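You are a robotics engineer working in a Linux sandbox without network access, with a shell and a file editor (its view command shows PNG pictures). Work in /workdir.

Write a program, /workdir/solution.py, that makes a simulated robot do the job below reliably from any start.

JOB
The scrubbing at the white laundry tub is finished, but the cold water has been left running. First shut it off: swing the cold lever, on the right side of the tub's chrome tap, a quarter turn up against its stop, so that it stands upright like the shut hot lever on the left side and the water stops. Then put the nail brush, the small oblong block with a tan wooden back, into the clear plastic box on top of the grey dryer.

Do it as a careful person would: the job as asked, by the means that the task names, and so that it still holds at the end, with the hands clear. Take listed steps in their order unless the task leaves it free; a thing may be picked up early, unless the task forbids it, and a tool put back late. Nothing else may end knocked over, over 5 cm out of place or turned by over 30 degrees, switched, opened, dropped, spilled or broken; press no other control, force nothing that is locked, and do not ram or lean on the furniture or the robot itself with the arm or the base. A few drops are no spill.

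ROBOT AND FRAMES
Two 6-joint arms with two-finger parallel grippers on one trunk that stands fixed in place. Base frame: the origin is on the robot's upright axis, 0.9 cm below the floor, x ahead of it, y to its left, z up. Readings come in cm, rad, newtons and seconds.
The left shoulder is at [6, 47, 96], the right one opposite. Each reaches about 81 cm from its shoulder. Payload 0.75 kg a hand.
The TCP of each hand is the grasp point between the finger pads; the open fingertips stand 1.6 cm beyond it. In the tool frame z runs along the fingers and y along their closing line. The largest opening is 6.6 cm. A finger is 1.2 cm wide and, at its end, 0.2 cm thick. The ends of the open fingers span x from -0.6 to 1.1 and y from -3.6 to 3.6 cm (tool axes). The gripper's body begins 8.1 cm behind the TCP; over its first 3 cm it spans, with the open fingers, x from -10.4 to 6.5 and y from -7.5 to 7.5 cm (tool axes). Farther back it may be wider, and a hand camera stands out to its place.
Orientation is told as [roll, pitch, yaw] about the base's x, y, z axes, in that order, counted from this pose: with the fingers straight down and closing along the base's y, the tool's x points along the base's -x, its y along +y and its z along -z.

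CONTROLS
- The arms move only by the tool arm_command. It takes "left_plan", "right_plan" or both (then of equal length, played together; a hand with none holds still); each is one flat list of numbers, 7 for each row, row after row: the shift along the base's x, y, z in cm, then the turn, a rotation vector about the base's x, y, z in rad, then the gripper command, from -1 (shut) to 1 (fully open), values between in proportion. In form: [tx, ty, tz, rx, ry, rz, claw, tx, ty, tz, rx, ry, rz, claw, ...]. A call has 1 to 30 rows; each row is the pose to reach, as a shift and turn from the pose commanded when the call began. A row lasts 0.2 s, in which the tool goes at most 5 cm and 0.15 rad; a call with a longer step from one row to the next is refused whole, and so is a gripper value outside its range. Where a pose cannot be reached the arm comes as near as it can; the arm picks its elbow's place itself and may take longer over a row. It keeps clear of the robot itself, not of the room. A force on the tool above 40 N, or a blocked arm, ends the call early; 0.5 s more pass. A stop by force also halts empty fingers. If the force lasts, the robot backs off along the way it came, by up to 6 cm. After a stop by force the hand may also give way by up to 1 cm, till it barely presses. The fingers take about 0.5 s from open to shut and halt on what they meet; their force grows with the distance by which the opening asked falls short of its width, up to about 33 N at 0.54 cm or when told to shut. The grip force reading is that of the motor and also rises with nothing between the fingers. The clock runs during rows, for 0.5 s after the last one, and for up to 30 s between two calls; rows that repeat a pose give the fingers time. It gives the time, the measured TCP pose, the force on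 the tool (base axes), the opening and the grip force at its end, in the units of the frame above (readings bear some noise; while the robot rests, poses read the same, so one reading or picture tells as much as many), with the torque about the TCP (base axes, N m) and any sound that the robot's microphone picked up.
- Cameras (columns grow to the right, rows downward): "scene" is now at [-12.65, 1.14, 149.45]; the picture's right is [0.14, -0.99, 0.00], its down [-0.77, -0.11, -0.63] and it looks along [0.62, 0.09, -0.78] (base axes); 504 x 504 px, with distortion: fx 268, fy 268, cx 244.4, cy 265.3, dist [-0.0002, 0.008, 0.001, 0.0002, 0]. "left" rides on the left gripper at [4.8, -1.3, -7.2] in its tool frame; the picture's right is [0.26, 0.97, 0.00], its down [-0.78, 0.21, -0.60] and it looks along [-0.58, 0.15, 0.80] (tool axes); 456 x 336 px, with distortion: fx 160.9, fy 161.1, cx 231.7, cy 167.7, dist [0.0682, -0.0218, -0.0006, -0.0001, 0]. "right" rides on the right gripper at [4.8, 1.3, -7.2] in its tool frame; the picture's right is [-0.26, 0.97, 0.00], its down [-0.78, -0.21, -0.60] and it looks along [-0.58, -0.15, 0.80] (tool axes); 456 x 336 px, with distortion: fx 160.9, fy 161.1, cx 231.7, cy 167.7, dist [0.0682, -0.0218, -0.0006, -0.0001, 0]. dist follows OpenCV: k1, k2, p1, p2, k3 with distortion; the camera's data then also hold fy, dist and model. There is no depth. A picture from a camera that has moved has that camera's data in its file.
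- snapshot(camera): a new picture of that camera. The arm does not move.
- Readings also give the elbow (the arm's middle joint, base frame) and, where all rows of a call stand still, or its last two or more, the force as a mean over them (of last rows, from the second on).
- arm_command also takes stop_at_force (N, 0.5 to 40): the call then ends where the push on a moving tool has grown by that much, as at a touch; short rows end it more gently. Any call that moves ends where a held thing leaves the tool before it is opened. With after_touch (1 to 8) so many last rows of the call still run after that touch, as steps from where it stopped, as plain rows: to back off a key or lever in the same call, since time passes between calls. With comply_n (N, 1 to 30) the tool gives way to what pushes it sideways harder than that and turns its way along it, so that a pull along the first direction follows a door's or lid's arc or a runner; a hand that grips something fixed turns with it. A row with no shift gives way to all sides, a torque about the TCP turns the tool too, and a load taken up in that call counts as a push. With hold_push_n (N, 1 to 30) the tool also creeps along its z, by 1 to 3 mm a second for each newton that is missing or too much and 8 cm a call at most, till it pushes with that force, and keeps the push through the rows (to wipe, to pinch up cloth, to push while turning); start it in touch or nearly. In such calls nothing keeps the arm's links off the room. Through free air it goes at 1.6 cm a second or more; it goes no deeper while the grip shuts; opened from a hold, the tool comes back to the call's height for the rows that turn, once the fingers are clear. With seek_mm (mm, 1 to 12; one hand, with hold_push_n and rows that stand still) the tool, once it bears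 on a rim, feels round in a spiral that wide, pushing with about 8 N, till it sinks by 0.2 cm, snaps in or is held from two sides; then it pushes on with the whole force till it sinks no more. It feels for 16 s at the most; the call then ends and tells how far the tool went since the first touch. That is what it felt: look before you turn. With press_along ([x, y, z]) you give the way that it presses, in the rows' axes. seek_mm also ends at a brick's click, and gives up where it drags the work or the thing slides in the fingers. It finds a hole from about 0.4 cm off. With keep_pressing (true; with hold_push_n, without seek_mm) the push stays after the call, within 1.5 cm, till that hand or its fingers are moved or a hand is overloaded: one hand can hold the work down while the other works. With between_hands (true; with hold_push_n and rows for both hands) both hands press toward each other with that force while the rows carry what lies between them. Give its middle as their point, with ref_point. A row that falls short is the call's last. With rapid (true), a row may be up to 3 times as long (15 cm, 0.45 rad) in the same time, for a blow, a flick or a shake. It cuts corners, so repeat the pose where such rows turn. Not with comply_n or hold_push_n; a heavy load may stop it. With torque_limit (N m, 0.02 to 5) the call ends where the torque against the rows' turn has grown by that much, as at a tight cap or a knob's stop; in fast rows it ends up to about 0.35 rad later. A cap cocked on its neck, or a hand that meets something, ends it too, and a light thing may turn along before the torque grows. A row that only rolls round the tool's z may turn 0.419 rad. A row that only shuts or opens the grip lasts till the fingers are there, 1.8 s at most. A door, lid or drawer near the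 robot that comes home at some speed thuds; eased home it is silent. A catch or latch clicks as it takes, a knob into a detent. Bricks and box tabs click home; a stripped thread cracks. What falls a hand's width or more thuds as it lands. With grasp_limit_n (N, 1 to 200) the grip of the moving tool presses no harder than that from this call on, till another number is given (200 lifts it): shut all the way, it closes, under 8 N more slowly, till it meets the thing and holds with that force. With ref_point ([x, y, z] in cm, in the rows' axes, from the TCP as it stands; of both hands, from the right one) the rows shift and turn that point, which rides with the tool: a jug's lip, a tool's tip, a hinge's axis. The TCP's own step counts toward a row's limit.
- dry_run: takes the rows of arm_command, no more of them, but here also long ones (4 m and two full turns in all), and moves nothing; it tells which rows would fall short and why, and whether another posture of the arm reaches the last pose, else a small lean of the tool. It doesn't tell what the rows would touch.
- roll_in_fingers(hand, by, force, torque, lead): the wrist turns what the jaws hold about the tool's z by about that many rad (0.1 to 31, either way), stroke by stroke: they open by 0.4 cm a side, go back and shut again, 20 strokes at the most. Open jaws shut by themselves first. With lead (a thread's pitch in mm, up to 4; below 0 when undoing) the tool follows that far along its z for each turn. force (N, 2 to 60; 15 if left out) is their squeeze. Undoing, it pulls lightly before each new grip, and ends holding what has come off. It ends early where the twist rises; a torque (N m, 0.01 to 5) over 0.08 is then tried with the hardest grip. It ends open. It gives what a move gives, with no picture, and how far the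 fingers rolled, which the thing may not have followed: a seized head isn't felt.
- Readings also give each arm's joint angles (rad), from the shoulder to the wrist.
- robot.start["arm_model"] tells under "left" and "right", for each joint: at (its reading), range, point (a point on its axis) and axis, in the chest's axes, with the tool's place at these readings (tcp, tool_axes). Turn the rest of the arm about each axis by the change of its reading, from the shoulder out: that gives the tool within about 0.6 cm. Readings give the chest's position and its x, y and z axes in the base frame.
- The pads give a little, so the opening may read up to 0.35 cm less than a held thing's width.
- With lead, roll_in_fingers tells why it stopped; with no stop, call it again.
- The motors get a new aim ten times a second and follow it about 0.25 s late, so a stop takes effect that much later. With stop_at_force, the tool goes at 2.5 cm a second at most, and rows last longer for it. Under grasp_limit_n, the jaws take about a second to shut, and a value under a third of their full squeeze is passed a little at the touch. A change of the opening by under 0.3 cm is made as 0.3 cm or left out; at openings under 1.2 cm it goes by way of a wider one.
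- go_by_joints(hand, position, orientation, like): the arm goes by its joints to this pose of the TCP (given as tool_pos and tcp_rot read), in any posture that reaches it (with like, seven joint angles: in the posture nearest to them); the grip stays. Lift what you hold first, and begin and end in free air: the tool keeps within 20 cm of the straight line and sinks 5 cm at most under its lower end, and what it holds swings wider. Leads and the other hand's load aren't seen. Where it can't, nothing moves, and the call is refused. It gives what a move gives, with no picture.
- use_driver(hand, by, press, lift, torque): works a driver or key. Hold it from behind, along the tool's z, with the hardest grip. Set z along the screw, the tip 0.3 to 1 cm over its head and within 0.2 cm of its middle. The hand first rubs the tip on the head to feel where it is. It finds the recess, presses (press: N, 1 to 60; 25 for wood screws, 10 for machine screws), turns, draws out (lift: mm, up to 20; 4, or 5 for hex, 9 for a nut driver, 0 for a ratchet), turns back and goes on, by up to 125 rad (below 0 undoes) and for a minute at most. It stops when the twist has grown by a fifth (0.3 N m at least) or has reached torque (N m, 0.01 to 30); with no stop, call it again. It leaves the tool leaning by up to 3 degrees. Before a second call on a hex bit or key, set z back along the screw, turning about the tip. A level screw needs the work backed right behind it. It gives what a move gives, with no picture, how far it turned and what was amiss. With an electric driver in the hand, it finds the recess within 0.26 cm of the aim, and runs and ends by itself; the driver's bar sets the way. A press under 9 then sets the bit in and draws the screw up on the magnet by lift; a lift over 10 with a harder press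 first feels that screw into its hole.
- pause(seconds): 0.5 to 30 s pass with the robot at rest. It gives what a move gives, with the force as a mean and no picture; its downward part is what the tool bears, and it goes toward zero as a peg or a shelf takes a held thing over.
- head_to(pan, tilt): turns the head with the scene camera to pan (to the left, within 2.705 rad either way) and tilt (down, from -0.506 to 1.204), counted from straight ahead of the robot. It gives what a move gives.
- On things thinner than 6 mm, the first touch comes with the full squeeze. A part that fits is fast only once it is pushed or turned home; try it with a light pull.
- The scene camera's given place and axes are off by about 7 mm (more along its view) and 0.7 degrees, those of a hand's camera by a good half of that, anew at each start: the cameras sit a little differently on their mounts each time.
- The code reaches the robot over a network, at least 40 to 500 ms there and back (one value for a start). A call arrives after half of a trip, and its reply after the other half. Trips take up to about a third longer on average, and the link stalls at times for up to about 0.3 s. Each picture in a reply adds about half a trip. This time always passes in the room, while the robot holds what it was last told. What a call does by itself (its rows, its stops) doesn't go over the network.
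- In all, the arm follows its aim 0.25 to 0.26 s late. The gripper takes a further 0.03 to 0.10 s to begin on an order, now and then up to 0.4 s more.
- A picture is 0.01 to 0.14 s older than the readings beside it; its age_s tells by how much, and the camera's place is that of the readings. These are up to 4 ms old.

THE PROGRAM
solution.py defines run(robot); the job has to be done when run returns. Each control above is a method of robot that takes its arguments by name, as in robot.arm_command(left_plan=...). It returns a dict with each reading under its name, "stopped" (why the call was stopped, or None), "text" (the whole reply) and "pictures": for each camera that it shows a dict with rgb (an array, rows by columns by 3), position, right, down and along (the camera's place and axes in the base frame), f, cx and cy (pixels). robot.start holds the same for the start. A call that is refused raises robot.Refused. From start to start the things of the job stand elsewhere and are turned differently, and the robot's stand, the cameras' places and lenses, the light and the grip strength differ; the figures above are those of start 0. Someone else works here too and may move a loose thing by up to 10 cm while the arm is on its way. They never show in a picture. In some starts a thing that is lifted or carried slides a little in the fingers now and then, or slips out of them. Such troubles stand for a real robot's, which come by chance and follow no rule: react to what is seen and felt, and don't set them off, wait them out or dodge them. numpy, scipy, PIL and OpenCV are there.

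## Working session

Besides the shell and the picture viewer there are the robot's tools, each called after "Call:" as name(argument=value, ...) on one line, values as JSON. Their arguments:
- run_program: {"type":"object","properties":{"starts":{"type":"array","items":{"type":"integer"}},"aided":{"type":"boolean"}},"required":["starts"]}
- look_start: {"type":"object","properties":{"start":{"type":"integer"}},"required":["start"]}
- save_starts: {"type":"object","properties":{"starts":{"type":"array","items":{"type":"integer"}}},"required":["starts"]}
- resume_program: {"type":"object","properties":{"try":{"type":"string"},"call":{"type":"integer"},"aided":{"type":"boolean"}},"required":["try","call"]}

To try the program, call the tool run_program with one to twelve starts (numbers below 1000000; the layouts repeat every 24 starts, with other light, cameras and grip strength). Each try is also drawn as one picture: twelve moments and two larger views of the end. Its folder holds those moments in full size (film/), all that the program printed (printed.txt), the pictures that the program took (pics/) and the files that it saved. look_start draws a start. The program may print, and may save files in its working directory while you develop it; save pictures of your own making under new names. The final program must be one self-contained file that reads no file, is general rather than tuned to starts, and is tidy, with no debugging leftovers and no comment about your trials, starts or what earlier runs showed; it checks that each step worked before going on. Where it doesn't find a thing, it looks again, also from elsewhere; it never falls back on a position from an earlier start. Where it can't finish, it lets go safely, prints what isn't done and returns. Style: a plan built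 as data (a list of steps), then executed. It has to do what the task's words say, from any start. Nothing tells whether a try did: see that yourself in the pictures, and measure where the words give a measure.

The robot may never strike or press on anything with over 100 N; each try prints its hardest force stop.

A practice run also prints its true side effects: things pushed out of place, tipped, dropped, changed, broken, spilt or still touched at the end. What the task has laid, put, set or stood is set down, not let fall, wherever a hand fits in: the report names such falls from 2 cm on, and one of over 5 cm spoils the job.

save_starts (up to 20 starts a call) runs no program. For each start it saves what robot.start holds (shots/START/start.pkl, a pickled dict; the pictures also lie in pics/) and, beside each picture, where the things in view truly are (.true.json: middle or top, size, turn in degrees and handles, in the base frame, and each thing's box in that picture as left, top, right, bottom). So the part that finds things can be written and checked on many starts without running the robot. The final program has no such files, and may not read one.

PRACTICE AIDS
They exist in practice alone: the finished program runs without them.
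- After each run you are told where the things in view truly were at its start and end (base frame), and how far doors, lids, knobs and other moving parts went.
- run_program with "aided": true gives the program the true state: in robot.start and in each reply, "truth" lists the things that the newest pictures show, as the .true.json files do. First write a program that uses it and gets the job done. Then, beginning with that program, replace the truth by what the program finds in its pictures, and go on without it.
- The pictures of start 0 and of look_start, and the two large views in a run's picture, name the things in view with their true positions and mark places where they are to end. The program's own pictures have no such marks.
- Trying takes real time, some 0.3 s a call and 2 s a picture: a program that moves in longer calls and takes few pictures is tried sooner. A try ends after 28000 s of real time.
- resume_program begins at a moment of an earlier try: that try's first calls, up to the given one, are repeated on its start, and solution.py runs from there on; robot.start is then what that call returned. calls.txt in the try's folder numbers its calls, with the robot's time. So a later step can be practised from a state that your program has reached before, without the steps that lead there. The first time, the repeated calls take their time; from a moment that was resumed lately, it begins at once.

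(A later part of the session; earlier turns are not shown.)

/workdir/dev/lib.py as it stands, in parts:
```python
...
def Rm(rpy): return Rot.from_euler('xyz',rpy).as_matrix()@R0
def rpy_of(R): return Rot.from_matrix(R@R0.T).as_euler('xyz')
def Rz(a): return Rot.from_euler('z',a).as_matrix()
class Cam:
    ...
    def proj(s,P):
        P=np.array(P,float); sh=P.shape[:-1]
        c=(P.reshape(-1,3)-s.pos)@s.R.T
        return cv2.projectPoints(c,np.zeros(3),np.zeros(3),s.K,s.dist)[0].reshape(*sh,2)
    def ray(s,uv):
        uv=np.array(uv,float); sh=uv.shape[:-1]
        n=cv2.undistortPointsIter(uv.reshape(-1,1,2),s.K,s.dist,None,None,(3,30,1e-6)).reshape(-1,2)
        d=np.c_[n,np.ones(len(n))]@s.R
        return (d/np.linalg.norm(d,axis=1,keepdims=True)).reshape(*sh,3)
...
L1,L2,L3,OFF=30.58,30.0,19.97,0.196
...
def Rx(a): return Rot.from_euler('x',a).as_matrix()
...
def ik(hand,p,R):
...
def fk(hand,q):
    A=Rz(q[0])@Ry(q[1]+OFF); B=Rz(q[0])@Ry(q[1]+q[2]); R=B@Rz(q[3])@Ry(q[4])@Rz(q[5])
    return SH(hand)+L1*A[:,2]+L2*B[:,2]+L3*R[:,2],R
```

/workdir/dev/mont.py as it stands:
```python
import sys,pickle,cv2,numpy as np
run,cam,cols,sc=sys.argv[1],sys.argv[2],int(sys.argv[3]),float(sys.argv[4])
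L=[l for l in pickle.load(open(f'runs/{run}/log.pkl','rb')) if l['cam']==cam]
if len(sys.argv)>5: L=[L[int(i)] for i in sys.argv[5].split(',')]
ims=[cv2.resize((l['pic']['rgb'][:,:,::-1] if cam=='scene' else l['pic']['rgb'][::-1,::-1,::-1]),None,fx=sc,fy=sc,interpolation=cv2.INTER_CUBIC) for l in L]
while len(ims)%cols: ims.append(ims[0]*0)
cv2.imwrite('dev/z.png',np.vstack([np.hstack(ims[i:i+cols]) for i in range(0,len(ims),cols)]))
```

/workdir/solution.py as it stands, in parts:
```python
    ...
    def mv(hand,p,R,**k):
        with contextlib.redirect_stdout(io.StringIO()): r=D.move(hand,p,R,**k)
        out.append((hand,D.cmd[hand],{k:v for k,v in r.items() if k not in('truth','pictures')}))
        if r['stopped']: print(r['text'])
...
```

```bash
cd /workdir; cat > dev/t.py <<'E'
import sys; sys.path.insert(0,'dev')
from lib import *
A=[pickle.load(open(f'runs/006_start{s}/mv.pkl','rb')) for s in (0,1)]
prev={}
f=lambda v,k=1000:' '.join('%4d'%round(x*k) for x in v)
for a,b in zip(*A):
    h,(p,R),r=a; q=ik(h,p,R); dq=q-prev.get(h,q); prev[h]=q
    s=h[0]+' dq '+f(dq[[0,1,2,4]])
    for r in (a[2],b[2]):
        qm=np.array(r[h+'_joint angles'])[[0,1,3,4,5,6]]*([-1,1,1,-1,1,-1] if h=='left' else 1)
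        s+=' | e '+f((qm-q)[[0,1,2,4]])+' p '+f(r[h+'_tool_pos']-p,10)+' F%3d'%np.linalg.norm(r[h+'_wrist_force'])
    print(s)
E
python3 dev/t.py
```

```text
l dq    0    0    0    0 | e   -3   25   -6    6 p    4   -2   -5 F 13 | e   -4   24   -2    3 p    4   -1   -5 F 15
r dq    0    0    0    0 | e   -5   26   -3   11 p    2   -2   -9 F 14 | e   -5   23   -1    6 p    2   -2   -8 F 13
l dq -381  448 -134 -313 | e    5    3    7    9 p   -2    3   -3 F 13 | e    1    3   14    7 p   -4    2   -5 F 15
l dq    0   10   55  -65 | e    5    1   -4    6 p    1    2    1 F  5 | e    1    3   -4    6 p    0    0    0 F  7
l dq    0    6   26  -32 | e    5    1   -3    5 p    0    2    0 F  6 | e    1    1   -3    7 p    0    0    0 F  7
l dq    0    4   12  -16 | e    5    2   -2    5 p    0    1    0 F  6 | e    1    3   -2    4 p    0    0   -1 F  8
l dq    0   -4  -12   16 | e    5    6   10   -5 p   -1    2   -5 F  9 | e    1    7   10   -4 p   -1    1   -6 F  9
l dq    0   -3  -13   16 | e    3    9   12   -4 p   -1    2   -7 F 12 | e    1   10   12   -4 p   -2    1   -8 F 11
l dq    0   -3  -13   16 | e    3   12   15   -6 p   -1    2   -9 F 10 | e    1   13   13   -2 p   -2    1   -9 F 12
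l dq    0   -3  -13   16 | e    3   15   16   -6 p   -1    2  -10 F  9 | e    0   16   14   -3 p   -2    1  -10 F 12
l dq    0   -9  -56   65 | e    3   24   16   -8 p    0    1  -14 F  8 | e    0   25   16   -3 p   -1    1  -14 F 10
l dq    0    2   14  -16 | e    3   22    2    2 p    1    1   -9 F  8 | e    0   23    2    7 p    0    0   -9 F 10
l dq    0    2   14  -16 | e    3   20    0    5 p    1    1   -7 F 10 | e    0   21    0    5 p    0    0   -8 F 13
l dq    0    2   14  -16 | e    3   18    0    4 p    1    1   -7 F  9 | e    0   19   -4    7 p    1    0   -6 F 12
l dq    0   19   77  -96 | e    3    3   -2    4 p    0    1    0 F  7 | e    0    3   -4    7 p    0    0    0 F  8
l dq   12   -7    9   -2 | e   -4   10   -2    3 p    0   -2   -3 F  6 | e   -5   10   -4    9 p   -1   -2   -2 F  7
l dq   12   -7    9   -2 | e   -3   15    1    4 p   -1   -1   -6 F  9 | e   -3   17   -4    7 p    0   -1   -5 F  9
l dq   12   -7    9   -2 | e   -3   22    1    3 p   -1   -1   -9 F 11 | e   -5   24   -5    6 p    0   -2   -8 F 13
l dq   50  -25   32   -7 | e   -2   35    2    1 p   -1   -1  -13 F 16 | e   -6   35   -2    5 p   -1   -2  -12 F 18
l dq  -13    6   -7    2 | e    4   29   10    0 p   -2    2  -14 F  5 | e    2   29    6    4 p   -2    1  -13 F  4
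l dq  -13    6   -8    2 | e    3   25   14   -2 p   -3    2  -13 F  6 | e    2   23   14    2 p   -3    2  -13 F  7
l dq  -49   26  -34    8 | e    5    0   15   -4 p   -2    3   -4 F 14 | e    3    3   12   -2 p   -2    2   -5 F 17
l dq   -6  -14   18   -4 | e    6   15    1    0 p    1    2   -6 F  8 | e    1   18   -6    4 p    1    0   -5 F 10
l dq   -6  -14   18   -4 | e    5   29   -1    3 p    1    2  -10 F 12 | e    1   32   -6    8 p    1    0  -10 F 15
l dq   -6  -14   18   -4 | e    6   37    0    2 p    1    1  -14 F 16 | e    2   37   -5    6 p    1    0  -12 F 18
l dq  -26  -56   69  -13 | e    4   36   -1    1 p    1    1  -12 F 16 | e    2   36   -6    7 p    1    0  -11 F 17
r dq   40  839 -660 -331 | e   -1    8    9    7 p   -3   -1   -9 F 20 | e   -5    4   15    6 p   -4   -2  -10 F 17
r dq    0   17   41  -58 | e   -1    9  -12   19 p    0   -1   -3 F  8 | e   -5    4    1    7 p   -1   -3   -4 F  5
r dq    0   10   19  -29 | e   -1    6   -7   16 p    0   -1   -3 F  7 | e   -5    2    2    7 p   -1   -3   -3 F  6
r dq    0    5    9  -14 | e   -1    8   -9   18 p    0   -1   -3 F  7 | e   -5    3    3    5 p   -1   -3   -3 F  6
r dq    0   -5   -9   14 | e   -1   13    0    7 p   -1   -1   -9 F  5 | e   -5    8   12    0 p   -2   -3  -10 F  8
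r dq    0   -5   -9   14 | e   -1   18    9    5 p   -3   -1  -15 F 11 | e   -5   13   14    0 p   -3   -3  -14 F 14
r dq    0   -5   -9   14 | e   -1   23   15    2 p   -3   -1  -20 F 13 | e   -5   18   18   -2 p   -3   -2  -18 F 12
r dq    0   -5  -10   14 | e   -1   28   19   -4 p   -3   -1  -24 F 11 | e   -3   23   16   -1 p   -3   -2  -20 F 12
r dq    0   -4  -10   15 | e   -1   32   17   -3 p   -3   -1  -26 F 10 | e   -3   27   19   -3 p   -3   -2  -23 F  9
r dq    0   -4  -10   15 | e   -1   37   21   -6 p   -3   -1  -30 F 11 | e   -3   32   14    0 p   -2   -2  -25 F  9
r dq    0  -14  -45   60 | e   -1   44   21   -4 p   -2    0  -34 F 10 | e   -3   44   16   -1 p   -1   -1  -33 F  8
r dq    0    3   12  -15 | e   -1   39    9    5 p   -1   -1  -28 F 13 | e   -3   41    4    5 p    0   -1  -27 F 14
r dq    0    4   11  -15 | e   -1   37    3    5 p    0   -1  -24 F 17 | e   -3   39    0    5 p    1   -1  -23 F 17
r dq    0    4   11  -15 | e   -1   34   -2    9 p    0    0  -20 F 12 | e   -3   36    0    6 p    0   -1  -22 F 16
r dq    0   27   60  -87 | e   -1    6   -3    9 p    0    0   -4 F  8 | e   -3    8   -2    7 p    0   -2   -5 F  7
r dq  -11   -1    2    0 | e    2    7   -4    9 p    0    1   -4 F  8 | e    2    9    0    5 p   -1    1   -6 F  8
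r dq  -11   -1    2    0 | e    1    8   -2   10 p   -1    1   -5 F  8 | e    4   10    1    6 p   -1    2   -7 F  7
r dq  -43   -2    4    2 | e    2   11   -3    5 p    0    1   -6 F  8 | e    2   11   -1    2 p    0    1   -7 F  7
l dq   83  511 -720 -390 | e   -2    5   12   12 p   -4    1   -9 F 19 | e   -4    5   16    8 p   -4    0  -11 F 19
l dq   16   79 -133   54 | e   -4    4   15    1 p   -3    0   -9 F 24 | e   -3    2   22   -4 p   -3    0  -10 F 27
l dq    7   44  -76   32 | e   -4    5   15    3 p   -3   -1   -9 F 25 | e   -3    8   14    1 p   -2   -1  -10 F 30
l dq    7   48  -85   37 | e   -4    2   19   -1 p   -3   -1   -9 F 26 | e   -3    7   12    0 p   -2    0  -10 F 31
l dq    7   54  -98   43 | e   -3    3   19   -1 p   -2    0  -10 F 28 | e   -3    5   16   -1 p   -2    0  -10 F 34
l dq    3   31  -56   26 | e   -5    7   14    1 p   -2   -1  -10 F 30 | e   -3    9   12    0 p   -2   -1  -11 F 35
l dq    3   34  -64   29 | e   -5    3   19   -2 p   -2   -1  -10 F 32 | e   -3    8   14    0 p   -1    0  -11 F 37
l dq    0  -21  139 -118 | e   -3   29    0   10 p   -2    0  -20 F 18 | e   -3   41   -9   12 p    0    0  -25 F 28
l dq    0   21 -139  118 | e   -5   11    2    7 p   -1    0   -9 F 31 | e   -3   10   17    0 p   -2    0  -13 F 31
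l dq  -21 -168  303 -135 | e    1   59   -9   13 p    2    1  -34 F 31 | e    3   54   -4   10 p    2    1  -33 F 33
l dq  -88 -352  568 -212 | e    2   47   -4   12 p    2    1  -25 F 20 | e    3   43   -4   12 p    1    1  -23 F 22
```

```bash
cd /workdir; cat > dev/t.py <<'E'
import sys; sys.path.insert(0,'dev')
from lib import *
L=[l for l in pickle.load(open('runs/005_start0/log.pkl','rb')) if l['cam']=='right']
im=np.mean([l['pic']['rgb'] for l in L[5:6]],0)
im=(np.clip(im/140,0,1)**.45*255).astype(np.uint8)[:,:,::-1]
im=cv2.resize(im,None,fx=2.5,fy=2.5,interpolation=cv2.INTER_CUBIC)
for u in range(0,456,50): cv2.putText(im,str(u),(int(u*2.5),265),0,.4,(255,0,0)); cv2.line(im,(int(u*2.5),250),(int(u*2.5),270),(255,0,0))
cv2.imwrite('dev/z.png',im[250:])
E
python3 dev/t.py
```

```text
(no output)
```

View /workdir/dev/z.png

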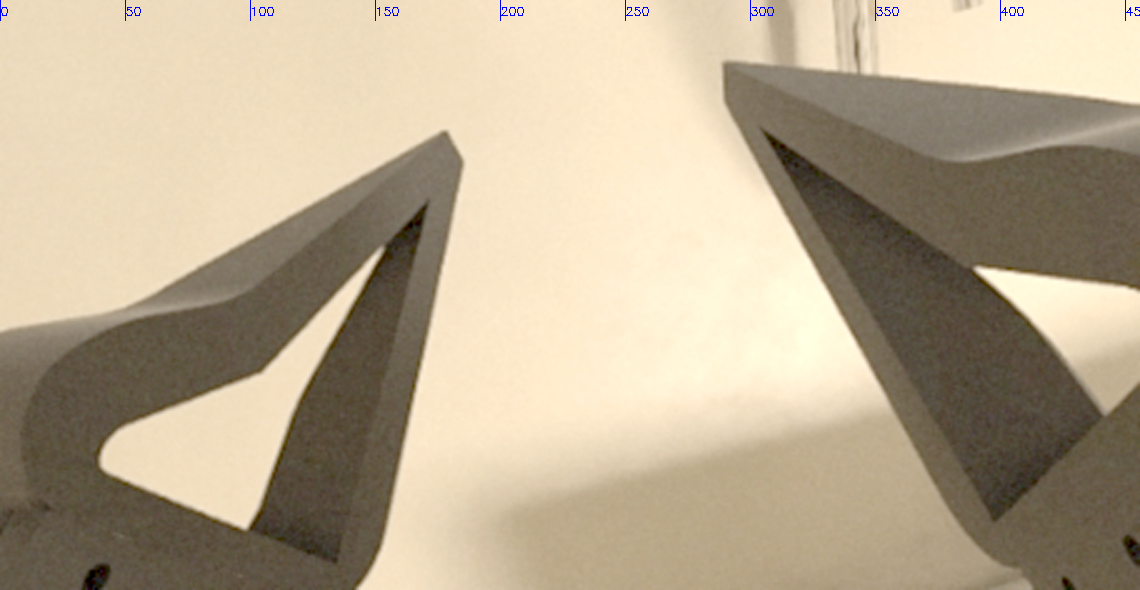

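```bash
cd /workdir; cat > dev/t.py <<'E'
import sys; sys.path.insert(0,'dev')
from lib import *
l=[l for l in pickle.load(open('runs/005_start0/log.pkl','rb')) if l['cam']=='right'][5]
c=Cam(l['pic']); R=Rm(l['r']['right_tcp_rot']); p=np.array(l['r']['right_tool_pos'])
c.pos=R.T@(c.pos-p); c.R=c.R@R; print(c.pos,c.R)
def bp(u,v,y):
    d=c.ray([u/2.5-.3,(v+250)/2.5-.3]); return c.pos+d*(y-c.pos[1])/d[1]
for n,u,v in [('tip+',446,131),('tip-',463,162),('hole apex',428,203),('knee out',240,297),('knee in',262,371),('bulge',110,335),('bulge2',25,420),('hole b+',99,462),('hole b-',337,562),('edge-',385,530)]: print(n,bp(u,v,-3.3))
for n,u,v in [('tip+',724,62),('tip-',725,100),('hole apex',761,128),('knee out',945,161),('knee in',975,267),('bulge',1080,146),('hole b-',993,520),('edge-',960,520)]: print(n,bp(u,v,3.3))
# outer silhouettes on the +x side
for u,v,u2,v2 in [(446,131,130,310),(735,62,1139,104)]:
    for a,b in ((u,v),(u2,v2)):
        d=c.ray([a/2.5-.3,(b+250)/2.5-.3]); print([ (c.pos+d*(x-c.pos[0])/d[0]) for x in (0.6,1,1.4)])
E
python3 dev/t.py
```

```text
[ 4.74  1.41 -7.3 ] [[-0.26  0.97 -0.  ]
 [-0.78 -0.21 -0.6 ]
 [-0.58 -0.15  0.8 ]]
tip+ [ 0.38 -3.3   1.69]
tip- [-0.64 -3.3   1.69]
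hole apex [-0.1  -3.3  -0.59]
knee out [ 1.9  -3.3  -4.37]
knee in [ 1.13 -3.3  -4.82]
bulge [ 2.59 -3.3  -5.23]
bulge2 [ 2.61 -3.3  -5.93]
hole b+ [ 1.96 -3.3  -5.97]
hole b- [-1.28 -3.3  -5.99]
edge- [-2.07 -3.3  -5.53]
tip+ [1.18 3.3  0.1 ]
tip- [0.34 3.3  0.15]
hole apex [ 0.89  3.3  -1.85]
knee out [ 2.62  3.3  -5.1 ]
knee in [ 2.1   3.3  -5.54]
bulge [ 3.17  3.3  -5.73]
hole b- [ 0.29  3.3  -6.37]
edge- [-0.25  3.3  -6.24]
[array([ 0.6 , -3.06,  1.23]), array([ 1.  , -2.63,  0.4 ]), array([ 1.4 , -2.19, -0.42])]
[array([ 0.6 , -7.79, -2.83]), array([ 1.  , -6.91, -3.26]), array([ 1.4 , -6.02, -3.69])]
[array([0.6 , 3.8 , 1.18]), array([1.  , 3.57, 0.36]), array([ 1.4 ,  3.34, -0.46])]
[array([ 0.6 ,  7.45, -2.64]), array([ 1.  ,  6.87, -3.09]), array([ 1.4 ,  6.28, -3.54])]
```

```bash
cd /workdir; cat > dev/arm.py <<'E'
from lib import *
def between(a,b,n):
    w=Rot.from_matrix(b[1]@a[1].T).as_rotvec()
    return [(a[0]+(b[0]-a[0])*t,Rot.from_rotvec(w*t).as_matrix()@a[1]) for t in np.arange(1,n+1)/n]
def gap(a,b): return np.linalg.norm(b[0]-a[0]),Rot.from_matrix(b[1]@a[1].T).magnitude()
class Rig:
    def __init__(s,robot):
        s.robot=robot; s.r=robot.start; s.log=[]; s.truth={}; s.moves=[]; s.note(s.r)
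        s.f=open('dbg.txt','w')
        for c,p in robot.start.get('pictures',{}).items(): s.log.append(dict(cam=c,tag='start',pic=p,truth=dict(s.truth),r={k:v for k,v in s.r.items() if k!='pictures'}))
    def say(s,*a): print(*a,file=s.f,flush=True)
    def note(s,r):
        for t in r.get('truth',[]) or []: s.truth[t['name']]=t
    def snap(s,cam,tag=''):
        r=s.robot.snapshot(camera=cam); s.note(r)
        s.log.append(dict(cam=cam,tag=tag,pic=r['pictures'][cam],truth=dict(s.truth),r={k:v for k,v in s.r.items() if k!='pictures'}))
        return Cam(r['pictures'][cam])
    def save(s):
        pickle.dump(s.log,open('log.pkl','wb')); pickle.dump(s.moves,open('mv.pkl','wb'))
class Arm:
    def __init__(s,rig,side):
        s.rig=rig; s.side=side; s.aim=s.pose; s.grip=1.; s.trim=np.zeros((2,6))
    @property
    def pose(s): return np.array(s.rig.r[s.side+'_tool_pos']),Rm(s.rig.r[s.side+'_tcp_rot'])
    @property
    def opening(s): return s.rig.r[s.side+'_opening']
    def jump(s,p,R):
        s.rig.r=s.rig.robot.go_by_joints(hand=s.side,position=[float(x) for x in p],orientation=[float(x) for x in rpy_of(R)]); s.aim=(np.array(p,float),R)
    def play(s,q):
        r=L1*np.sin(q[1]+OFF)+L2*np.sin(q[1]+q[2])
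        return np.array([[-.004,.004,-.004,-.005,-.003,-.002],[.003,.00095*r,.015,.005,.006,.002]])
    def send(s,aims,grip=None,**opt):
        if grip is not None: s.grip=grip
        rows=[]; last=s.aim
        for a in aims:
            d,w=gap(last,a); rows+=between(last,a,int(max(d/4.8,w/.145))+1); last=a
        for k in range(0,len(rows),30):
            part=rows[k:k+30]
            plan=[float(x) for p,R in part for x in (*(p-s.aim[0]),*Rot.from_matrix(R@s.aim[1].T).as_rotvec(),s.grip)]
            r=s.rig.r=s.rig.robot.arm_command(**{s.side+'_plan':plan},**opt)
            s.aim=part[-1]
            if r['stopped']:
                s.rig.say('STOP',r['stopped']); s.aim=s.pose; return False
        return True
    def follow(s,path,grip=None,learn=True,**opt):
        q0=ik(s.side,*s.pose); slack=q0-ik(s.side,*s.aim); way=np.full(6,-1); aims=[]; j=np.arange(6)
        for pose in path:
            q=ik(s.side,*pose); mv=abs(q-q0)>.003
            way=np.where(mv,(q<q0).astype(int),way); q0=np.where(mv,q,q0)
            slack=np.where(way>=0,(s.play(q)+s.trim)[way,j],slack)
            aims.append(fk(s.side,q-slack))
        ok=s.send(aims+aims[-1:],grip,**opt)
        e=ik(s.side,*s.pose)-ik(s.side,*s.aim)
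        if ok and learn:
            m=way>=0
            s.trim[way[m],j[m]]=np.clip((e-s.play(q)[way,j])[m],-.02,.02)
            s.rig.moves.append((s.side,q,way,e))
        r=s.rig.r
        s.rig.say(s.side[0],path[-1][0],'err',s.pose[0]-path[-1][0],'e',(e*1000).round().astype(int),'F',r[s.side+'_wrist_force'],'op',s.opening,'t',r['clock'])
        return ok
    def move(s,p,R,grip=None,step=3,tol=None,**opt):
        t=(np.array(p,float),R)
        for _ in range(3):
            d,w=gap(s.pose,t)
            if not s.follow(between(s.pose,t,int(max(d/step,w/.11))+1),grip,**opt): return False
            if tol is None or gap(s.pose,t)[0]<tol: break
        return True
    def fingers(s,grip,**opt):
        s.send([s.aim]*3,grip,**opt); s.rig.say('fingers',s.opening,s.rig.r[s.side+'_grasp_force'],s.pose[0])
E
cat > solution.py <<'E'
import sys; sys.path.insert(0,'/workdir/dev')
from arm import *
def run(robot):
    G=Rig(robot); Lf=Arm(G,'left'); A=Arm(G,'right')
    Lf.jump([22,66,113],Rm([0,0,.6])); A.jump([30,-62,112],Rm([0,-.5,0]))
    robot.head_to(pan=0.0,tilt=0.72)
    G.snap('scene','room')
    t=G.truth['cold tap']; P=np.array(t['pivot']); yaw=np.arcsin(t['axis'][0]); Y=Rz(yaw)
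    R=Y@Rm([0,-.75,.14])
    for off in [(-17,-14,10),(-10,-14,9),(-10,-8,9),(-12,-5,4),(-9.5,-3.5,2.5)]:
        A.move(P+Y@off,R); G.snap('right','tap')
    def at(a,r=5.8): return P+Y@[-r*np.sin(a),-3.0,r*np.cos(a)]
    A.move(at(np.radians(85)),R,step=1,tol=.3); G.snap('right','atlever')
    A.fingers(-1); G.snap('right','held')
    angs=np.radians(np.linspace(85,-10,25))
    for k in range(6):
        path=[]
        for a in angs[1+4*k:5+4*k]:
            f=1-max(a,0)/angs[0]
            path.append((at(a),Y@Rx(.12*f)@Rm([0,-.75-.47*f,.14])))
        A.follow(path,learn=False); G.snap('right','swing')
        d=Y.T@(A.pose[0]-P)
        G.say('   want',round(np.degrees(a)),'tcp ang',round(np.degrees(np.arctan2(-d[0],d[2]))),'r',np.hypot(d[0],d[2]).round(1),'true',G.truth['cold tap']['now'],[l for l in G.r['text'].split('\n') if 'sound' in l or 'hear' in l])
    G.snap('scene','shut')
    A.fingers(1); A.move(P+Y@(-7,-4,7.5),Y@Rm([0,-1.05,.14])); G.snap('right','after')
    A.move(P+Y@(-12,-12,10),R); G.snap('right','after')
    G.say(G.truth['cold tap'])
    A.move([30,-62,112],Rm([0,-.5,0])); G.snap('scene','after')
    G.save()
E
```

```text
(no output)
```

Call:
run_program(starts=[0,2,4], aided=true)

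```text
start 0: the program ran to its end; ended at 43 s after 38 calls; force stops 1, the hardest at 40 N; side effects: laundry sink tap spout was changed; picture: runs/007_start0/film.png
truly, at the start (base frame, cm): cold tap middle [74.3, -23.5, 92.1], turned to 85.0 degrees (shut 0.0, open 85.0); nail brush middle [29.1, 23.0, 87.6], turned -131.0 degrees; food tub middle [51.6, 33.0, 88.9], turned 123.0 degrees
truly, at the end (base frame, cm): cold tap middle [76.1, -23.6, 94.0], turned to 4.5 degrees (shut 0.0, open 85.0); nail brush middle [29.1, 23.0, 87.6], turned -131.0 degrees; food tub middle [51.6, 33.0, 88.9], turned 123.0 degrees; tumble dryer water tank middle [30.1, 67.4, 77.8], slid to 0.0 (shut 0.0, open 20.0); clothes peg middle [41.5, 47.4, 86.4], turned -91.0 degrees; tumble dryer program dial middle [21.5, 49.2, 78.6], turned to 0.0 degrees (shut 0.0, open 315.0)
truly, parts that move: cold tap turns from 0 (shut) to 85 (open) degrees: 85 at the start, -0 to 85 on the way, 4.5 at the end; tumble dryer water tank slides from 0 (shut) to 200 (open) mm: 0 at the start, 0 to 0 on the way, 0 at the end; tumble dryer program dial turns from 0 (shut) to 315 (open) degrees: 0 at the start, 0 to 0 on the way, 0 at the end; tap spout turns from 0 (shut) to 60 (open) degrees: 0 at the start, -16.2 to 0 on the way, -16.2 at the end; hot tap turns from 0 (shut) to 85 (open) degrees: 0 at the start, 0 to 0 on the way, 0 at the end

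start 2: the program ran to its end; ended at 60 s after 38 calls; force stops 3, the hardest at 40 N; side effects: laundry sink tap spout was changed; picture: runs/007_start2/film.png
truly, at the start (base frame, cm): cold tap middle [79.7, -44.3, 91.9], turned to 85.0 degrees (shut 0.0, open 85.0); nail brush middle [30.4, 16.2, 87.4], turned 160.0 degrees; food tub middle [45.1, 4.8, 88.7], turned -173.0 degrees; clothes peg middle [44.7, 26.0, 86.1], turned -89.0 degrees; tumble dryer water tank middle [32.7, 45.2, 77.5], slid to 0.0 (shut 0.0, open 20.0); tumble dryer program dial middle [24.7, 26.7, 78.4], turned to 0.0 degrees (shut 0.0, open 315.0)
truly, at the end (base frame, cm): cold tap middle [81.7, -44.3, 93.8], turned to -0.0 degrees (shut 0.0, open 85.0); nail brush middle [30.4, 16.2, 87.4], turned 160.0 degrees; food tub middle [45.1, 4.8, 88.7], turned -173.0 degrees; tumble dryer water tank middle [32.7, 45.2, 77.5], slid to 0.0 (shut 0.0, open 20.0)
truly, parts that move: cold tap turns from 0 (shut) to 85 (open) degrees: 85 at the start, -0 to 85 on the way, -0 at the end; tumble dryer water tank slides from 0 (shut) to 200 (open) mm: 0 at the start, 0 to 0 on the way, 0 at the end; tumble dryer program dial turns from 0 (shut) to 315 (open) degrees: 0 at the start, 0 to 0 on the way, 0 at the end; tap spout turns from 0 (shut) to 60 (open) degrees: 0 at the start, -25 to 0.4 on the way, -25 at the end; hot tap turns from 0 (shut) to 85 (open) degrees: 0 at the start, 0 to 0 on the way, 0 at the end

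start 4: the program ran to its end; ended at 59 s after 40 calls; force stops 2, the hardest at 50 N; side effects: none; picture: runs/007_start4/film.png
truly, at the start (base frame, cm): cold tap middle [74.0, -21.7, 91.1], turned to 85.0 degrees (shut 0.0, open 85.0); nail brush middle [40.0, 42.2, 86.6], turned 37.0 degrees; food tub middle [68.5, 26.0, 87.9], turned 18.0 degrees
truly, at the end (base frame, cm): cold tap middle [76.1, -21.7, 92.9], turned to -0.0 degrees (shut 0.0, open 85.0); nail brush middle [40.0, 42.2, 86.6], turned 37.0 degrees; food tub middle [68.5, 26.0, 87.9], turned 18.0 degrees; tumble dryer water tank middle [28.5, 68.5, 76.7], slid to 0.0 (shut 0.0, open 20.0); tumble dryer program dial middle [20.2, 50.2, 77.5], turned to 0.0 degrees (shut 0.0, open 315.0)
truly, parts that move: cold tap turns from 0 (shut) to 85 (open) degrees: 85 at the start, -0 to 85 on the way, -0 at the end; tumble dryer water tank slides from 0 (shut) to 200 (open) mm: 0 at the start, 0 to 0 on the way, 0 at the end; tumble dryer program dial turns from 0 (shut) to 315 (open) degrees: 0 at the start, 0 to 0 on the way, 0 at the end; tap spout turns from 0 (shut) to 60 (open) degrees: 0 at the start, 0 to 0 on the way, 0 at the end; hot tap turns from 0 (shut) to 85 (open) degrees: 0 at the start, 0 to 0 on the way, 0 at the end
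```

```bash
cd /workdir; cat runs/007_start0/dbg.txt; echo; tail -n +6 runs/007_start2/dbg.txt | cut -c1-230; echo; tail -n +6 runs/007_start4/dbg.txt | cut -c1-170;  python3 dev/mont.py 007_start0 right 4 .8 6,7,8,9,10,11,12,13,14,15
```

```text
r [ 59.02 -34.96 102.  ] err [0.07 0.1  0.  ] e [-3  7 11  6  7 -4] F [-14.8, -5.4, -3.1] op 6.59 t 8.9
r [ 66.02 -35.1  101.  ] err [-0.11 -0.1  -0.13] e [ 2  5 16 -6 -1  5] F [-21.0, -4.0, -6.6] op 6.59 t 10.3
r [ 66.14 -29.1  101.  ] err [-0.04 -0.1  -0.03] e [-3  3 20  0 -2 -3] F [-20.3, -7.9, -6.2] op 6.59 t 11.8
r [ 64.2  -26.06  96.  ] err [-0.05 -0.04 -0.27] e [-3  5  1 -3  4 -1] F [5.0, 2.1, 7.3] op 6.59 t 13.2
r [ 66.73 -24.61  94.5 ] err [0.07 0.02 0.12] e [-6  4 19  7 -6 -8] F [-22.3, -10.3, -1.7] op 6.59 t 14.4
r [ 70.46 -24.18  92.51] err [ 0.01 -0.07 -0.2 ] e [ 3  7 20 -2 -6  4] F [-26.9, -10.9, -1.8] op 6.59 t 16.2
fingers 1.0 33.3 [ 70.46 -23.98  92.34]
r [ 70.82 -24.19  94.06] err [-0.36  0.25 -1.73] e [ 8 74  0  8 19 -6] F [28.6, 14.1, -3.6] op 1.0 t 19.5
   want 69 tcp ang 87 r 5.8 true 85.0 []
r [ 71.59 -24.21  95.46] err [-1.    0.35 -3.2 ] e [14 80 15 19 40 -3] F [8.8, 9.9, -4.2] op 0.96 t 21.1
   want 53 tcp ang 87 r 5.7 true 84.9 []
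STOP stopped in row 5 (right hand): the held thing left the tool; the commanded pose is now the measured one
r [ 72.71 -24.23  96.6 ] err [-0.4   0.38 -1.95] e [0 0 0 0 0 0] F [-16.0, -8.4, -2.7] op 0.0 t 23.4
   want 38 tcp ang 56 r 4.7 true 38.0 []
r [ 74.1  -24.26  97.39] err [0.   0.88 1.25] e [ 14   3  -5  18  11 -16] F [-16.2, -7.1, 1.5] op 0.0 t 25.2
   want 22 tcp ang 18 r 7.0 true 0.9 []
r [ 75.65 -24.29  97.77] err [-0.3   1.67  1.89] e [25 -6 -2 14  4 -7] F [-26.4, -7.0, 8.3] op 0.0 t 26.8
   want 6 tcp ang 7 r 7.7 true -0.0 []
r [ 77.25 -24.32  97.71] err [-0.45  2.37  2.58] e [ 32  -8 -11  24 -12 -23] F [-20.4, -5.4, 7.8] op 0.0 t 28.5
   want -10 tcp ang -4 r 8.3 true -0.0 []
fingers 3.26 0.0 [ 76.24 -20.22 100.36]
STOP stopped in row 3 (right hand): the force on the tool passed its limit at 40 N (the readings are from after the stop); the commanded pose is now the measured one
r [ 69.22 -25.16  99.5 ] err [4.54 6.09 1.51] e [0 0 0 0 0 0] F [-9.5, -4.2, 3.4] op 4.11 t 36.5
r [ 64.06 -33.06 102.  ] err [ 0.06 -0.09  2.04] e [  0  21 -18   3   5   0] F [20.2, 6.0, 2.2] op 6.59 t 38.7
{'name': 'cold tap', 'centre': [76.1, -23.6, 94.0], 'handles': [[75.8, -24.4, 98.4]], 'moves': 'turns', 'axis': [-0.02, -1.0, 0.0], 'pivot': [76.3, -21.3, 92.0], 'now': 4.5, 'shut_open': [0.0, 85.0]}
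r [ 30. -62. 112.] err [ 0.29 -0.48  1.6 ] e [-22  19 -41  29  41   0] F [3.3, 0.9, -9.8] op 6.59 t 42.7

r [ 75.95 -45.06  92.21] err [-0.03 -0.09  0.12] e [-3  7 16 -5 -2  2] F [-28.9, -1.0, -2.4] op 6.61 t 22.0
fingers 1.22 33.2 [ 76.   -45.54  92.26]
r [ 76.31 -45.05  93.76] err [-0.33 -0.53 -1.54] e [ -3  70   6 -18  18   7] F [32.2, -2.1, -4.6] op 1.22 t 27.4
   want 69 tcp ang 85 r 5.8 true 85.0 []
r [ 77.08 -45.05  95.16] err [-0.8  -0.54 -2.88] e [ -5  78  14 -26  43  16] F [9.9, -3.0, -6.6] op 1.12 t 30.1
   want 53 tcp ang 84 r 5.5 true 81.4 []
STOP stopped in row 5 (right hand): the force on the tool passed its limit at 40 N (the readings are from after the stop); the commanded pose is now the measured one
r [ 78.2  -45.04  96.3 ] err [-0.39 -0.55 -1.72] e [0 0 0 0 0 0] F [7.5, -0.9, 0.8] op 0.0 t 33.0
   want 38 tcp ang 54 r 4.9 true 37.9 []
r [ 79.59 -45.02  97.09] err [0.08 0.4  0.97] e [  3   0   1 -25  16  27] F [-28.7, 3.6, -0.7] op 0.0 t 35.9
   want 22 tcp ang 18 r 6.7 true 10.6 []
r [ 81.14 -45.01  97.47] err [0.02 0.6  1.02] e [ 12  -3   6 -32  12  31] F [-25.4, 6.4, 2.4] op 0.0 t 38.5
   want 6 tcp ang 5 r 6.8 true 1.4 []
STOP stopped in row 4 (right hand): the force on the tool passed its limit at 40 N (the readings are from after the stop); the commanded pose is now the measured one
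r [ 82.74 -44.99  97.41] err [-0.96  1.02  0.48] e [0 0 0 0 0 0] F [16.3, -1.6, -4.2] op 0.0 t 40.9
   want -10 tcp ang -1 r 6.2 true -0.0 []
fingers 3.44 0.1 [ 81.64 -42.09  97.89]
STOP stopped in row 4 (right hand): the force on the tool passed its limit at 40 N (the readings are from after the stop); the commanded pose is now the measured one
r [ 74.74 -46.07  99.2 ] err [4.52 3.38 0.3 ] e [0 0 0 0 0 0] F [-18.3, 1.4, 2.0] op 5.08 t 51.0
r [ 69.82 -54.12 101.7 ] err [0.07 0.57 1.2 ] e [  7  35  15  18  -7 -12] F [1.0, 0.2, -8.4] op 6.59 t 54.1
{'name': 'cold tap', 'centre': [81.7, -44.3, 93.8], 'handles': [[81.7, -45.1, 98.2]], 'moves': 'turns', 'axis': [0.01, -1.0, 0.0], 'pivot': [81.7, -42.0, 91.7], 'now': -0.0, 'shut_open': [0.0, 85.0]}
r [ 30. -62. 112.] err [0.11 0.6  0.63] e [ 15   3 -17  11  16  20] F [8.8, -5.9, 5.8] op 6.59 t 58.7

r [ 70.32 -22.5   91.41] err [-0.05  0.38 -0.49] e [  5  14  12 -13  -6  13] F [-22.9, -9.6, -0.1] op 6.59 t 24.1
r [ 70.32 -22.5   91.41] err [-0.1   0.02 -0.5 ] e [ 4 60 11 -4  0  4] F [0.6, 1.5, -8.4] op 6.59 t 25.5
r [ 70.32 -22.5   91.41] err [ 0.07 -0.14  0.33] e [ 4 54 13 -6  3  8] F [8.0, 2.5, -5.4] op 6.59 t 26.8
fingers 1.18 32.9 [ 70.36 -22.55  91.75]
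r [ 70.68 -22.5   92.96] err [-0.31 -0.09 -1.25] e [  5  70  -5  19  31 -13] F [20.2, 10.5, -1.8] op 1.15 t 32.1
   want 69 tcp ang 82 r 5.8 true 84.9 []
r [ 71.45 -22.5   94.36] err [-0.95 -0.08 -2.81] e [11 75 19 17 43  2] F [5.2, 7.7, -3.7] op 1.11 t 34.9
   want 53 tcp ang 83 r 5.6 true 84.9 []
r [ 72.57 -22.5   95.5 ] err [-0.6  -0.02 -2.01] e [11 29 23  3 32 17] F [-14.6, -2.1, 4.1] op 1.15 t 37.6
   want 38 tcp ang 58 r 4.9 true 51.7 []
STOP stopped in row 5 (right hand): the held thing left the tool; the commanded pose is now the measured one
r [ 73.96 -22.5   96.29] err [-0.37 -0.15 -1.61] e [0 0 0 0 0 0] F [-3.3, -2.5, -1.2] op 0.0 t 40.8
   want 22 tcp ang 34 r 4.5 true -0.0 []
STOP stopped in row 3 (right hand): the force on the tool passed its limit at 50 N (the readings are from after the stop); the commanded pose is now the measured one
r [ 75.51 -22.5   96.67] err [-1.87 -0.14 -2.03] e [0 0 0 0 0 0] F [-7.8, -2.1, 1.9] op 0.0 t 43.0
   want 6 tcp ang 33 r 4.5 true -0.0 []
STOP stopped in row 3 (right hand): the force on the tool passed its limit at 48 N (the readings are from after the stop); the commanded pose is now the measured one
r [ 77.11 -22.5   96.61] err [-3.5  -0.08 -2.03] e [0 0 0 0 0 0] F [-7.3, -0.7, 2.5] op 0.0 t 45.0
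   want -10 tcp ang 34 r 4.4 true -0.0 []
fingers 6.59 0.1 [ 73.64 -22.45  94.66]
r [ 69.1 -23.5  98.4] err [0.19 0.19 2.25] e [ -3  26 -10   5 -12   0] F [18.1, 8.9, -4.4] op 6.59 t 50.2
r [ 64.1 -31.5 100.9] err [ 0.22 -0.29  0.19] e [ -5  29 -26  29   1 -22] F [18.8, 6.3, 0.4] op 6.59 t 52.8
{'name': 'cold tap', 'centre': [76.1, -21.7, 92.9], 'handles': [[76.1, -22.6, 97.4]], 'moves': 'turns', 'axis': [0.0, -1.0, 0.0], 'pivot': [76.1, -19.5, 90.9], 'now': -0.
r [ 30. -62. 112.] err [ 0.25 -0.29  1.58] e [-20  27 -56  33  50   1] F [3.4, 0.2, -7.3] op 6.59 t 58.1
```

View /workdir/dev/z.png

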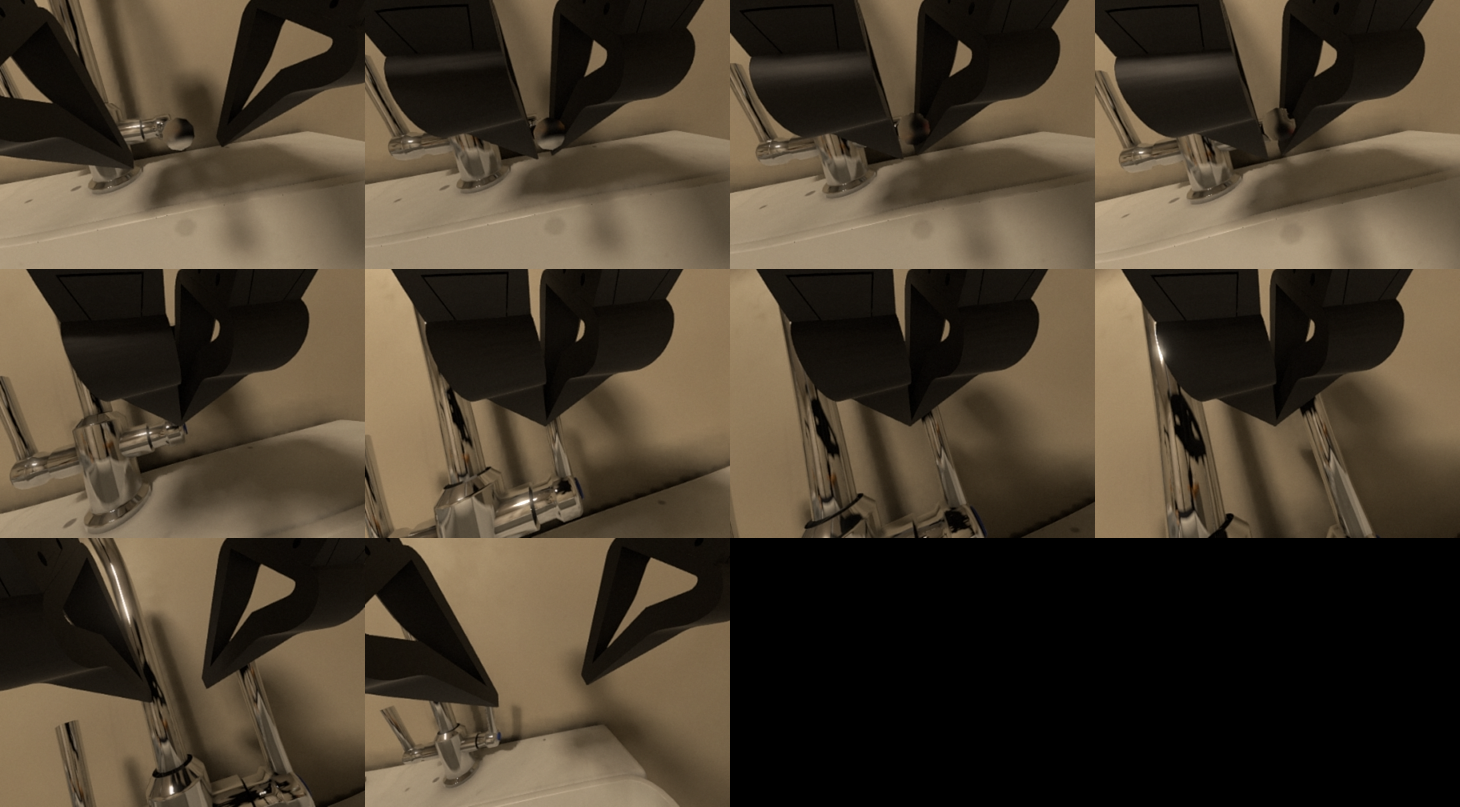

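```bash
cd /workdir; cat > dev/rapid.py <<'E'
from lib import *
from scipy.optimize import least_squares
from scipy.ndimage import map_coordinates
import copy
def grey(c,s=.7): return cv2.GaussianBlur(c.rgb.astype(np.float32).mean(2),(0,0),s)
def samples(segs):
    P=[];T=[];S=[]
    for a,b,pol,n in segs:
        a=np.array(a,float);b=np.array(b,float);t=(np.arange(n)+.5)/n
        P.append(a+(b-a)*t[:,None]);T.append(np.tile((b-a)/np.linalg.norm(b-a),(n,1)));S+=[pol]*n
    return np.vstack(P),np.vstack(T),np.array(S)
def measure(g,c,P,T,S,rng,thr=1.5):
    uv=c.proj(P);t=c.proj(P+.05*T)-uv;t/=np.linalg.norm(t,axis=1,keepdims=True);n=np.c_[-t[:,1],t[:,0]]
    k=np.arange(-rng-1.5,rng+1.51,.25)
    pr=np.mean([map_coordinates(g,(uv[:,None]+k[None,:,None]*n[:,None]+j*t[:,None])[...,::-1].transpose(2,0,1),order=1,mode='nearest') for j in(-1,0,1)],0)
    d=(pr[:,8:-4]-pr[:,4:-8]); ridge=pr[:,6:-6]-(pr[:,12:]+pr[:,:-12])/2; k=k[6:-6]
    d=np.where(S[:,None]==0,abs(d),np.where(abs(S[:,None])==2,ridge*S[:,None]/2,d*S[:,None]))
    i=(d*(1-.3*abs(k)/rng)).argmax(1); ok=(d.max(1)>thr)&(uv[:,0]>2)&(uv[:,1]>2)&(uv[:,0]<g.shape[1]-3)&(uv[:,1]<g.shape[0]-3)&(((P-c.pos)@c.R[2])>1)
    return uv+k[i][:,None]*n,n,ok
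def toolcam(pic,r,h):
    c=Cam(pic);R=Rm(r[h+'_tcp_rot']);p=np.array(r[h+'_tool_pos']);c.pos=R.T@(c.pos-p);c.R=c.R@R;return c
def moved(c,d):
    c=copy.copy(c);c.pos=c.pos+d[:3]
    if len(d)>3:c.R=c.R@Rot.from_rotvec(d[3:6]).as_matrix().T
    return c
E
cat > dev/fing.py <<'E'
import sys; sys.path.insert(0,'dev')
from rapid import *
def model(m,op):
    xa,xb,z,xe,yo,xo,yo2=m; segs=[]
    for s in(-1,1):
        y=op/2
        segs+=[((xe,s*y,-2.4),(xa,s*y,z),-s,10),((xa,s*y,z),(xb,s*y,z),-s,4),((xb,s*(y+yo),z),(xo,s*(y+yo2),-2.0),-s,10)]
    return samples(segs)
D=[]
for s in range(24):
    d=pickle.load(open(f'shots/{s}/start.pkl','rb'))
    for h in('left','right'):
        c=toolcam(d['pictures'][h],d,h); D.append((c,grey(c),d[h+'_opening']))
m=np.array([-.5,.55,1.6,-1.3,.2,1.3,2.2]); X=np.zeros((48,6))
for rng in(16,10,6,3,2,2):
    M=[measure(g,moved(c,x),*model(m,op),rng,3) for (c,g,op),x in zip(D,X)]
    def one(i,m,x): 
        c,g,op=D[i];uv,n,ok=M[i]
        return np.r_[((moved(c,x).proj(model(m,op)[0])-uv)*n).sum(1)*ok,x[:3]/.4*.3,x[3:]/.007*.3]
    for i in range(48): X[i]=least_squares(lambda x:one(i,m,x),X[i],loss='soft_l1',f_scale=.5).x
    if rng<=6:
        from scipy.sparse import lil_matrix
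        n=54; J=lil_matrix((48*n,7+288));J[:,:7]=1
        for i in range(48): J[i*n:(i+1)*n,7+6*i:13+6*i]=1
        r=least_squares(lambda v:np.concatenate([one(i,v[:7],v[7+6*i:13+6*i]) for i in range(48)]),np.r_[m,X.ravel()],jac_sparsity=J,loss='soft_l1',f_scale=.5,x_scale='jac',max_nfev=25)
        m=r.x[:7];X=r.x[7:].reshape(48,6); print(m,np.median(abs(r.fun)))
for k in(0,1): print('mean',X[k::2,:3].mean(0),np.degrees(X[k::2,3:].mean(0)),'sd',X[k::2,:3].std(0),np.degrees(X[k::2,3:].std(0)),'given',np.mean([d[0].pos for d in D[k::2]],0),np.std([d[0].pos for d in D[k::2]],0))
print(X[:6,:3])
E
python3 dev/fing.py
```

```text
[-0.08  1.02  1.91 -0.83 -0.27  2.04  0.61] 0.13179949030983418
[-0.08  1.03  1.55 -0.76 -0.3   1.93  0.66] 0.08784033397879637
[-0.08  1.04  1.56 -0.76 -0.34  1.93  0.64] 0.03737500346715267
[-0.08  1.04  1.58 -0.76 -0.34  1.94  0.64] 0.027631942738144406
mean [-0.07  0.3  -0.13] [ 1.22  0.01 -0.06] sd [0.28 0.14 0.48] [0.39 0.23 0.22] given [ 4.92 -1.35 -7.19] [0.04 0.02 0.05]
mean [ 0.05 -0.35  0.09] [-1.45 -0.04 -0.07] sd [0.22 0.18 0.36] [0.35 0.38 0.22] given [ 4.74  1.4  -7.31] [0.02 0.01 0.01]
[[-0.02  0.15 -0.13]
 [ 0.19 -0.45  0.24]
 [ 0.13  0.23 -0.5 ]
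 [ 0.12 -0.42  0.48]
 [-0.06  0.51  0.36]
 [ 0.08 -0.29  0.02]]
```

```bash
cd /workdir; python3 - <<'E'
s=open('dev/fing.py').read()
s=s.replace("xa,xb,z,xe,yo,xo,yo2=m","xa,xb,z,xe,yo,xo,yo2,yt,ye,zb=m")
s=s.replace("segs+=[((xe,s*y,-2.4),(xa,s*y,z),-s,10),((xa,s*y,z),(xb,s*y,z),-s,4),((xb,s*(y+yo),z),","segs+=[((xe,s*(y+ye),-2.4),(xa,s*(y+yt),z),-s,10),((xa,s*(y+yt),z),(xb,s*(y+yt),zb),-s,4),((xb,s*(y+yo),zb),")
s=s.replace("m=np.array([-.5,.55,1.6,-1.3,.2,1.3,2.2])","m=np.array([-.08,1.04,1.58,-.76,-.3,1.94,.64,0,0,1.58])")
s=s.replace("7+288","10+288").replace(":7]",":10]").replace("7+6*i:13+6*i","10+6*i:16+6*i").replace("[7:]","[10:]")
open('dev/fing.py','w').write(s)
E
python3 dev/fing.py
```

```text
[ 0.34  1.24  0.75 -0.74 -0.15  1.82  0.98 -0.29 -0.01  0.75] 0.08715628282529689
[ 0.3   1.19  0.86 -0.84 -0.03  1.81  1.08 -0.26  0.05  0.85] 0.04068750094839921
[ 0.31  1.19  0.84 -0.84 -0.01  1.8   1.08 -0.26  0.05  0.84] 0.018839912677799532
[ 0.31  1.19  0.84 -0.84 -0.01  1.8   1.09 -0.26  0.05  0.83] 0.013141221406048514
mean [-0.06  0.18 -0.13] [-0.03  0.06 -0.1 ] sd [0.3  0.17 0.44] [0.2  0.16 0.24] given [ 4.92 -1.35 -7.19] [0.04 0.02 0.05]
mean [ 0.05 -0.21  0.1 ] [-0.05 -0.06  0.03] sd [0.24 0.21 0.33] [0.16 0.23 0.21] given [ 4.74  1.4  -7.31] [0.02 0.01 0.01]
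[[-0.03  0.02 -0.11]
 [ 0.21 -0.33  0.26]
 [ 0.14  0.09 -0.45]
 [ 0.19 -0.36  0.48]
 [-0.02  0.46  0.34]
 [ 0.11 -0.13  0.06]]
```

```bash
cd /workdir; python3 - <<'E'
s=open('dev/fing.py').read()
s=s.replace("; segs=[]","; segs=[]; z=zb=1.6")
s=s.replace("m=np.array([-.08,1.04,1.58,-.76,-.3,1.94,.64,0,0,1.58])","m=np.array([-.12,.84,1.6,-1.5,.3,1.6,1.6,0.03,0.4,1.6])").replace("max_nfev=25","max_nfev=60")
open('dev/fing.py','w').write(s)
E
python3 dev/fing.py
cat > dev/t.py <<'E'
import sys; sys.path.insert(0,'dev')
from lib import *
ims=[]
for run,i in (('005_start0',5),('007_start2',2),('007_start2',3),('007_start4',15),('007_start4',2),('007_start4',14)):
    l=[l for l in pickle.load(open(f'runs/{run}/log.pkl','rb')) if l['cam']=='right'][i]
    c=Cam(l['pic']); u,v=c.proj(np.array(l['truth']['cold tap']['pivot'])+[-1,1,0])
    im=cv2.getRectSubPix(c.rgb,(120,100),(u,v))[::-1,::-1,::-1]
    ims.append(cv2.resize(cv2.convertScaleAbs(im,alpha=1.4),None,fx=4,fy=4,interpolation=cv2.INTER_CUBIC))
cv2.imwrite('dev/z.png',np.vstack([np.hstack(ims[:3]),np.hstack(ims[3:])]))
E
python3 dev/t.py
```

```text
[-0.11  0.85  1.6  -1.52  0.27  1.62  1.68  0.01  0.4   1.6 ] 0.09391807368147302
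[-0.11  0.86  1.6  -1.54  0.29  1.6   1.75  0.01  0.41  1.6 ] 0.02938055152645771
[-0.11  0.86  1.6  -1.54  0.28  1.6   1.77  0.01  0.41  1.6 ] 0.017648028461666923
[-0.11  0.86  1.6  -1.55  0.29  1.6   1.79  0.01  0.41  1.6 ] 0.011701485128772754
mean [-0.06  0.08 -0.11] [-0.03  0.03 -0.07] sd [0.33 0.18 0.48] [0.21 0.16 0.24] given [ 4.92 -1.35 -7.19] [0.04 0.02 0.05]
mean [ 0.04 -0.11  0.13] [-0.07 -0.04 -0.  ] sd [0.27 0.23 0.36] [0.18 0.23 0.19] given [ 4.74  1.4  -7.31] [0.02 0.01 0.01]
[[-0.04 -0.11 -0.09]
 [ 0.23 -0.23  0.31]
 [ 0.16 -0.01 -0.47]
 [ 0.2  -0.25  0.55]
 [-0.03  0.39  0.39]
 [ 0.07 -0.    0.05]]
```

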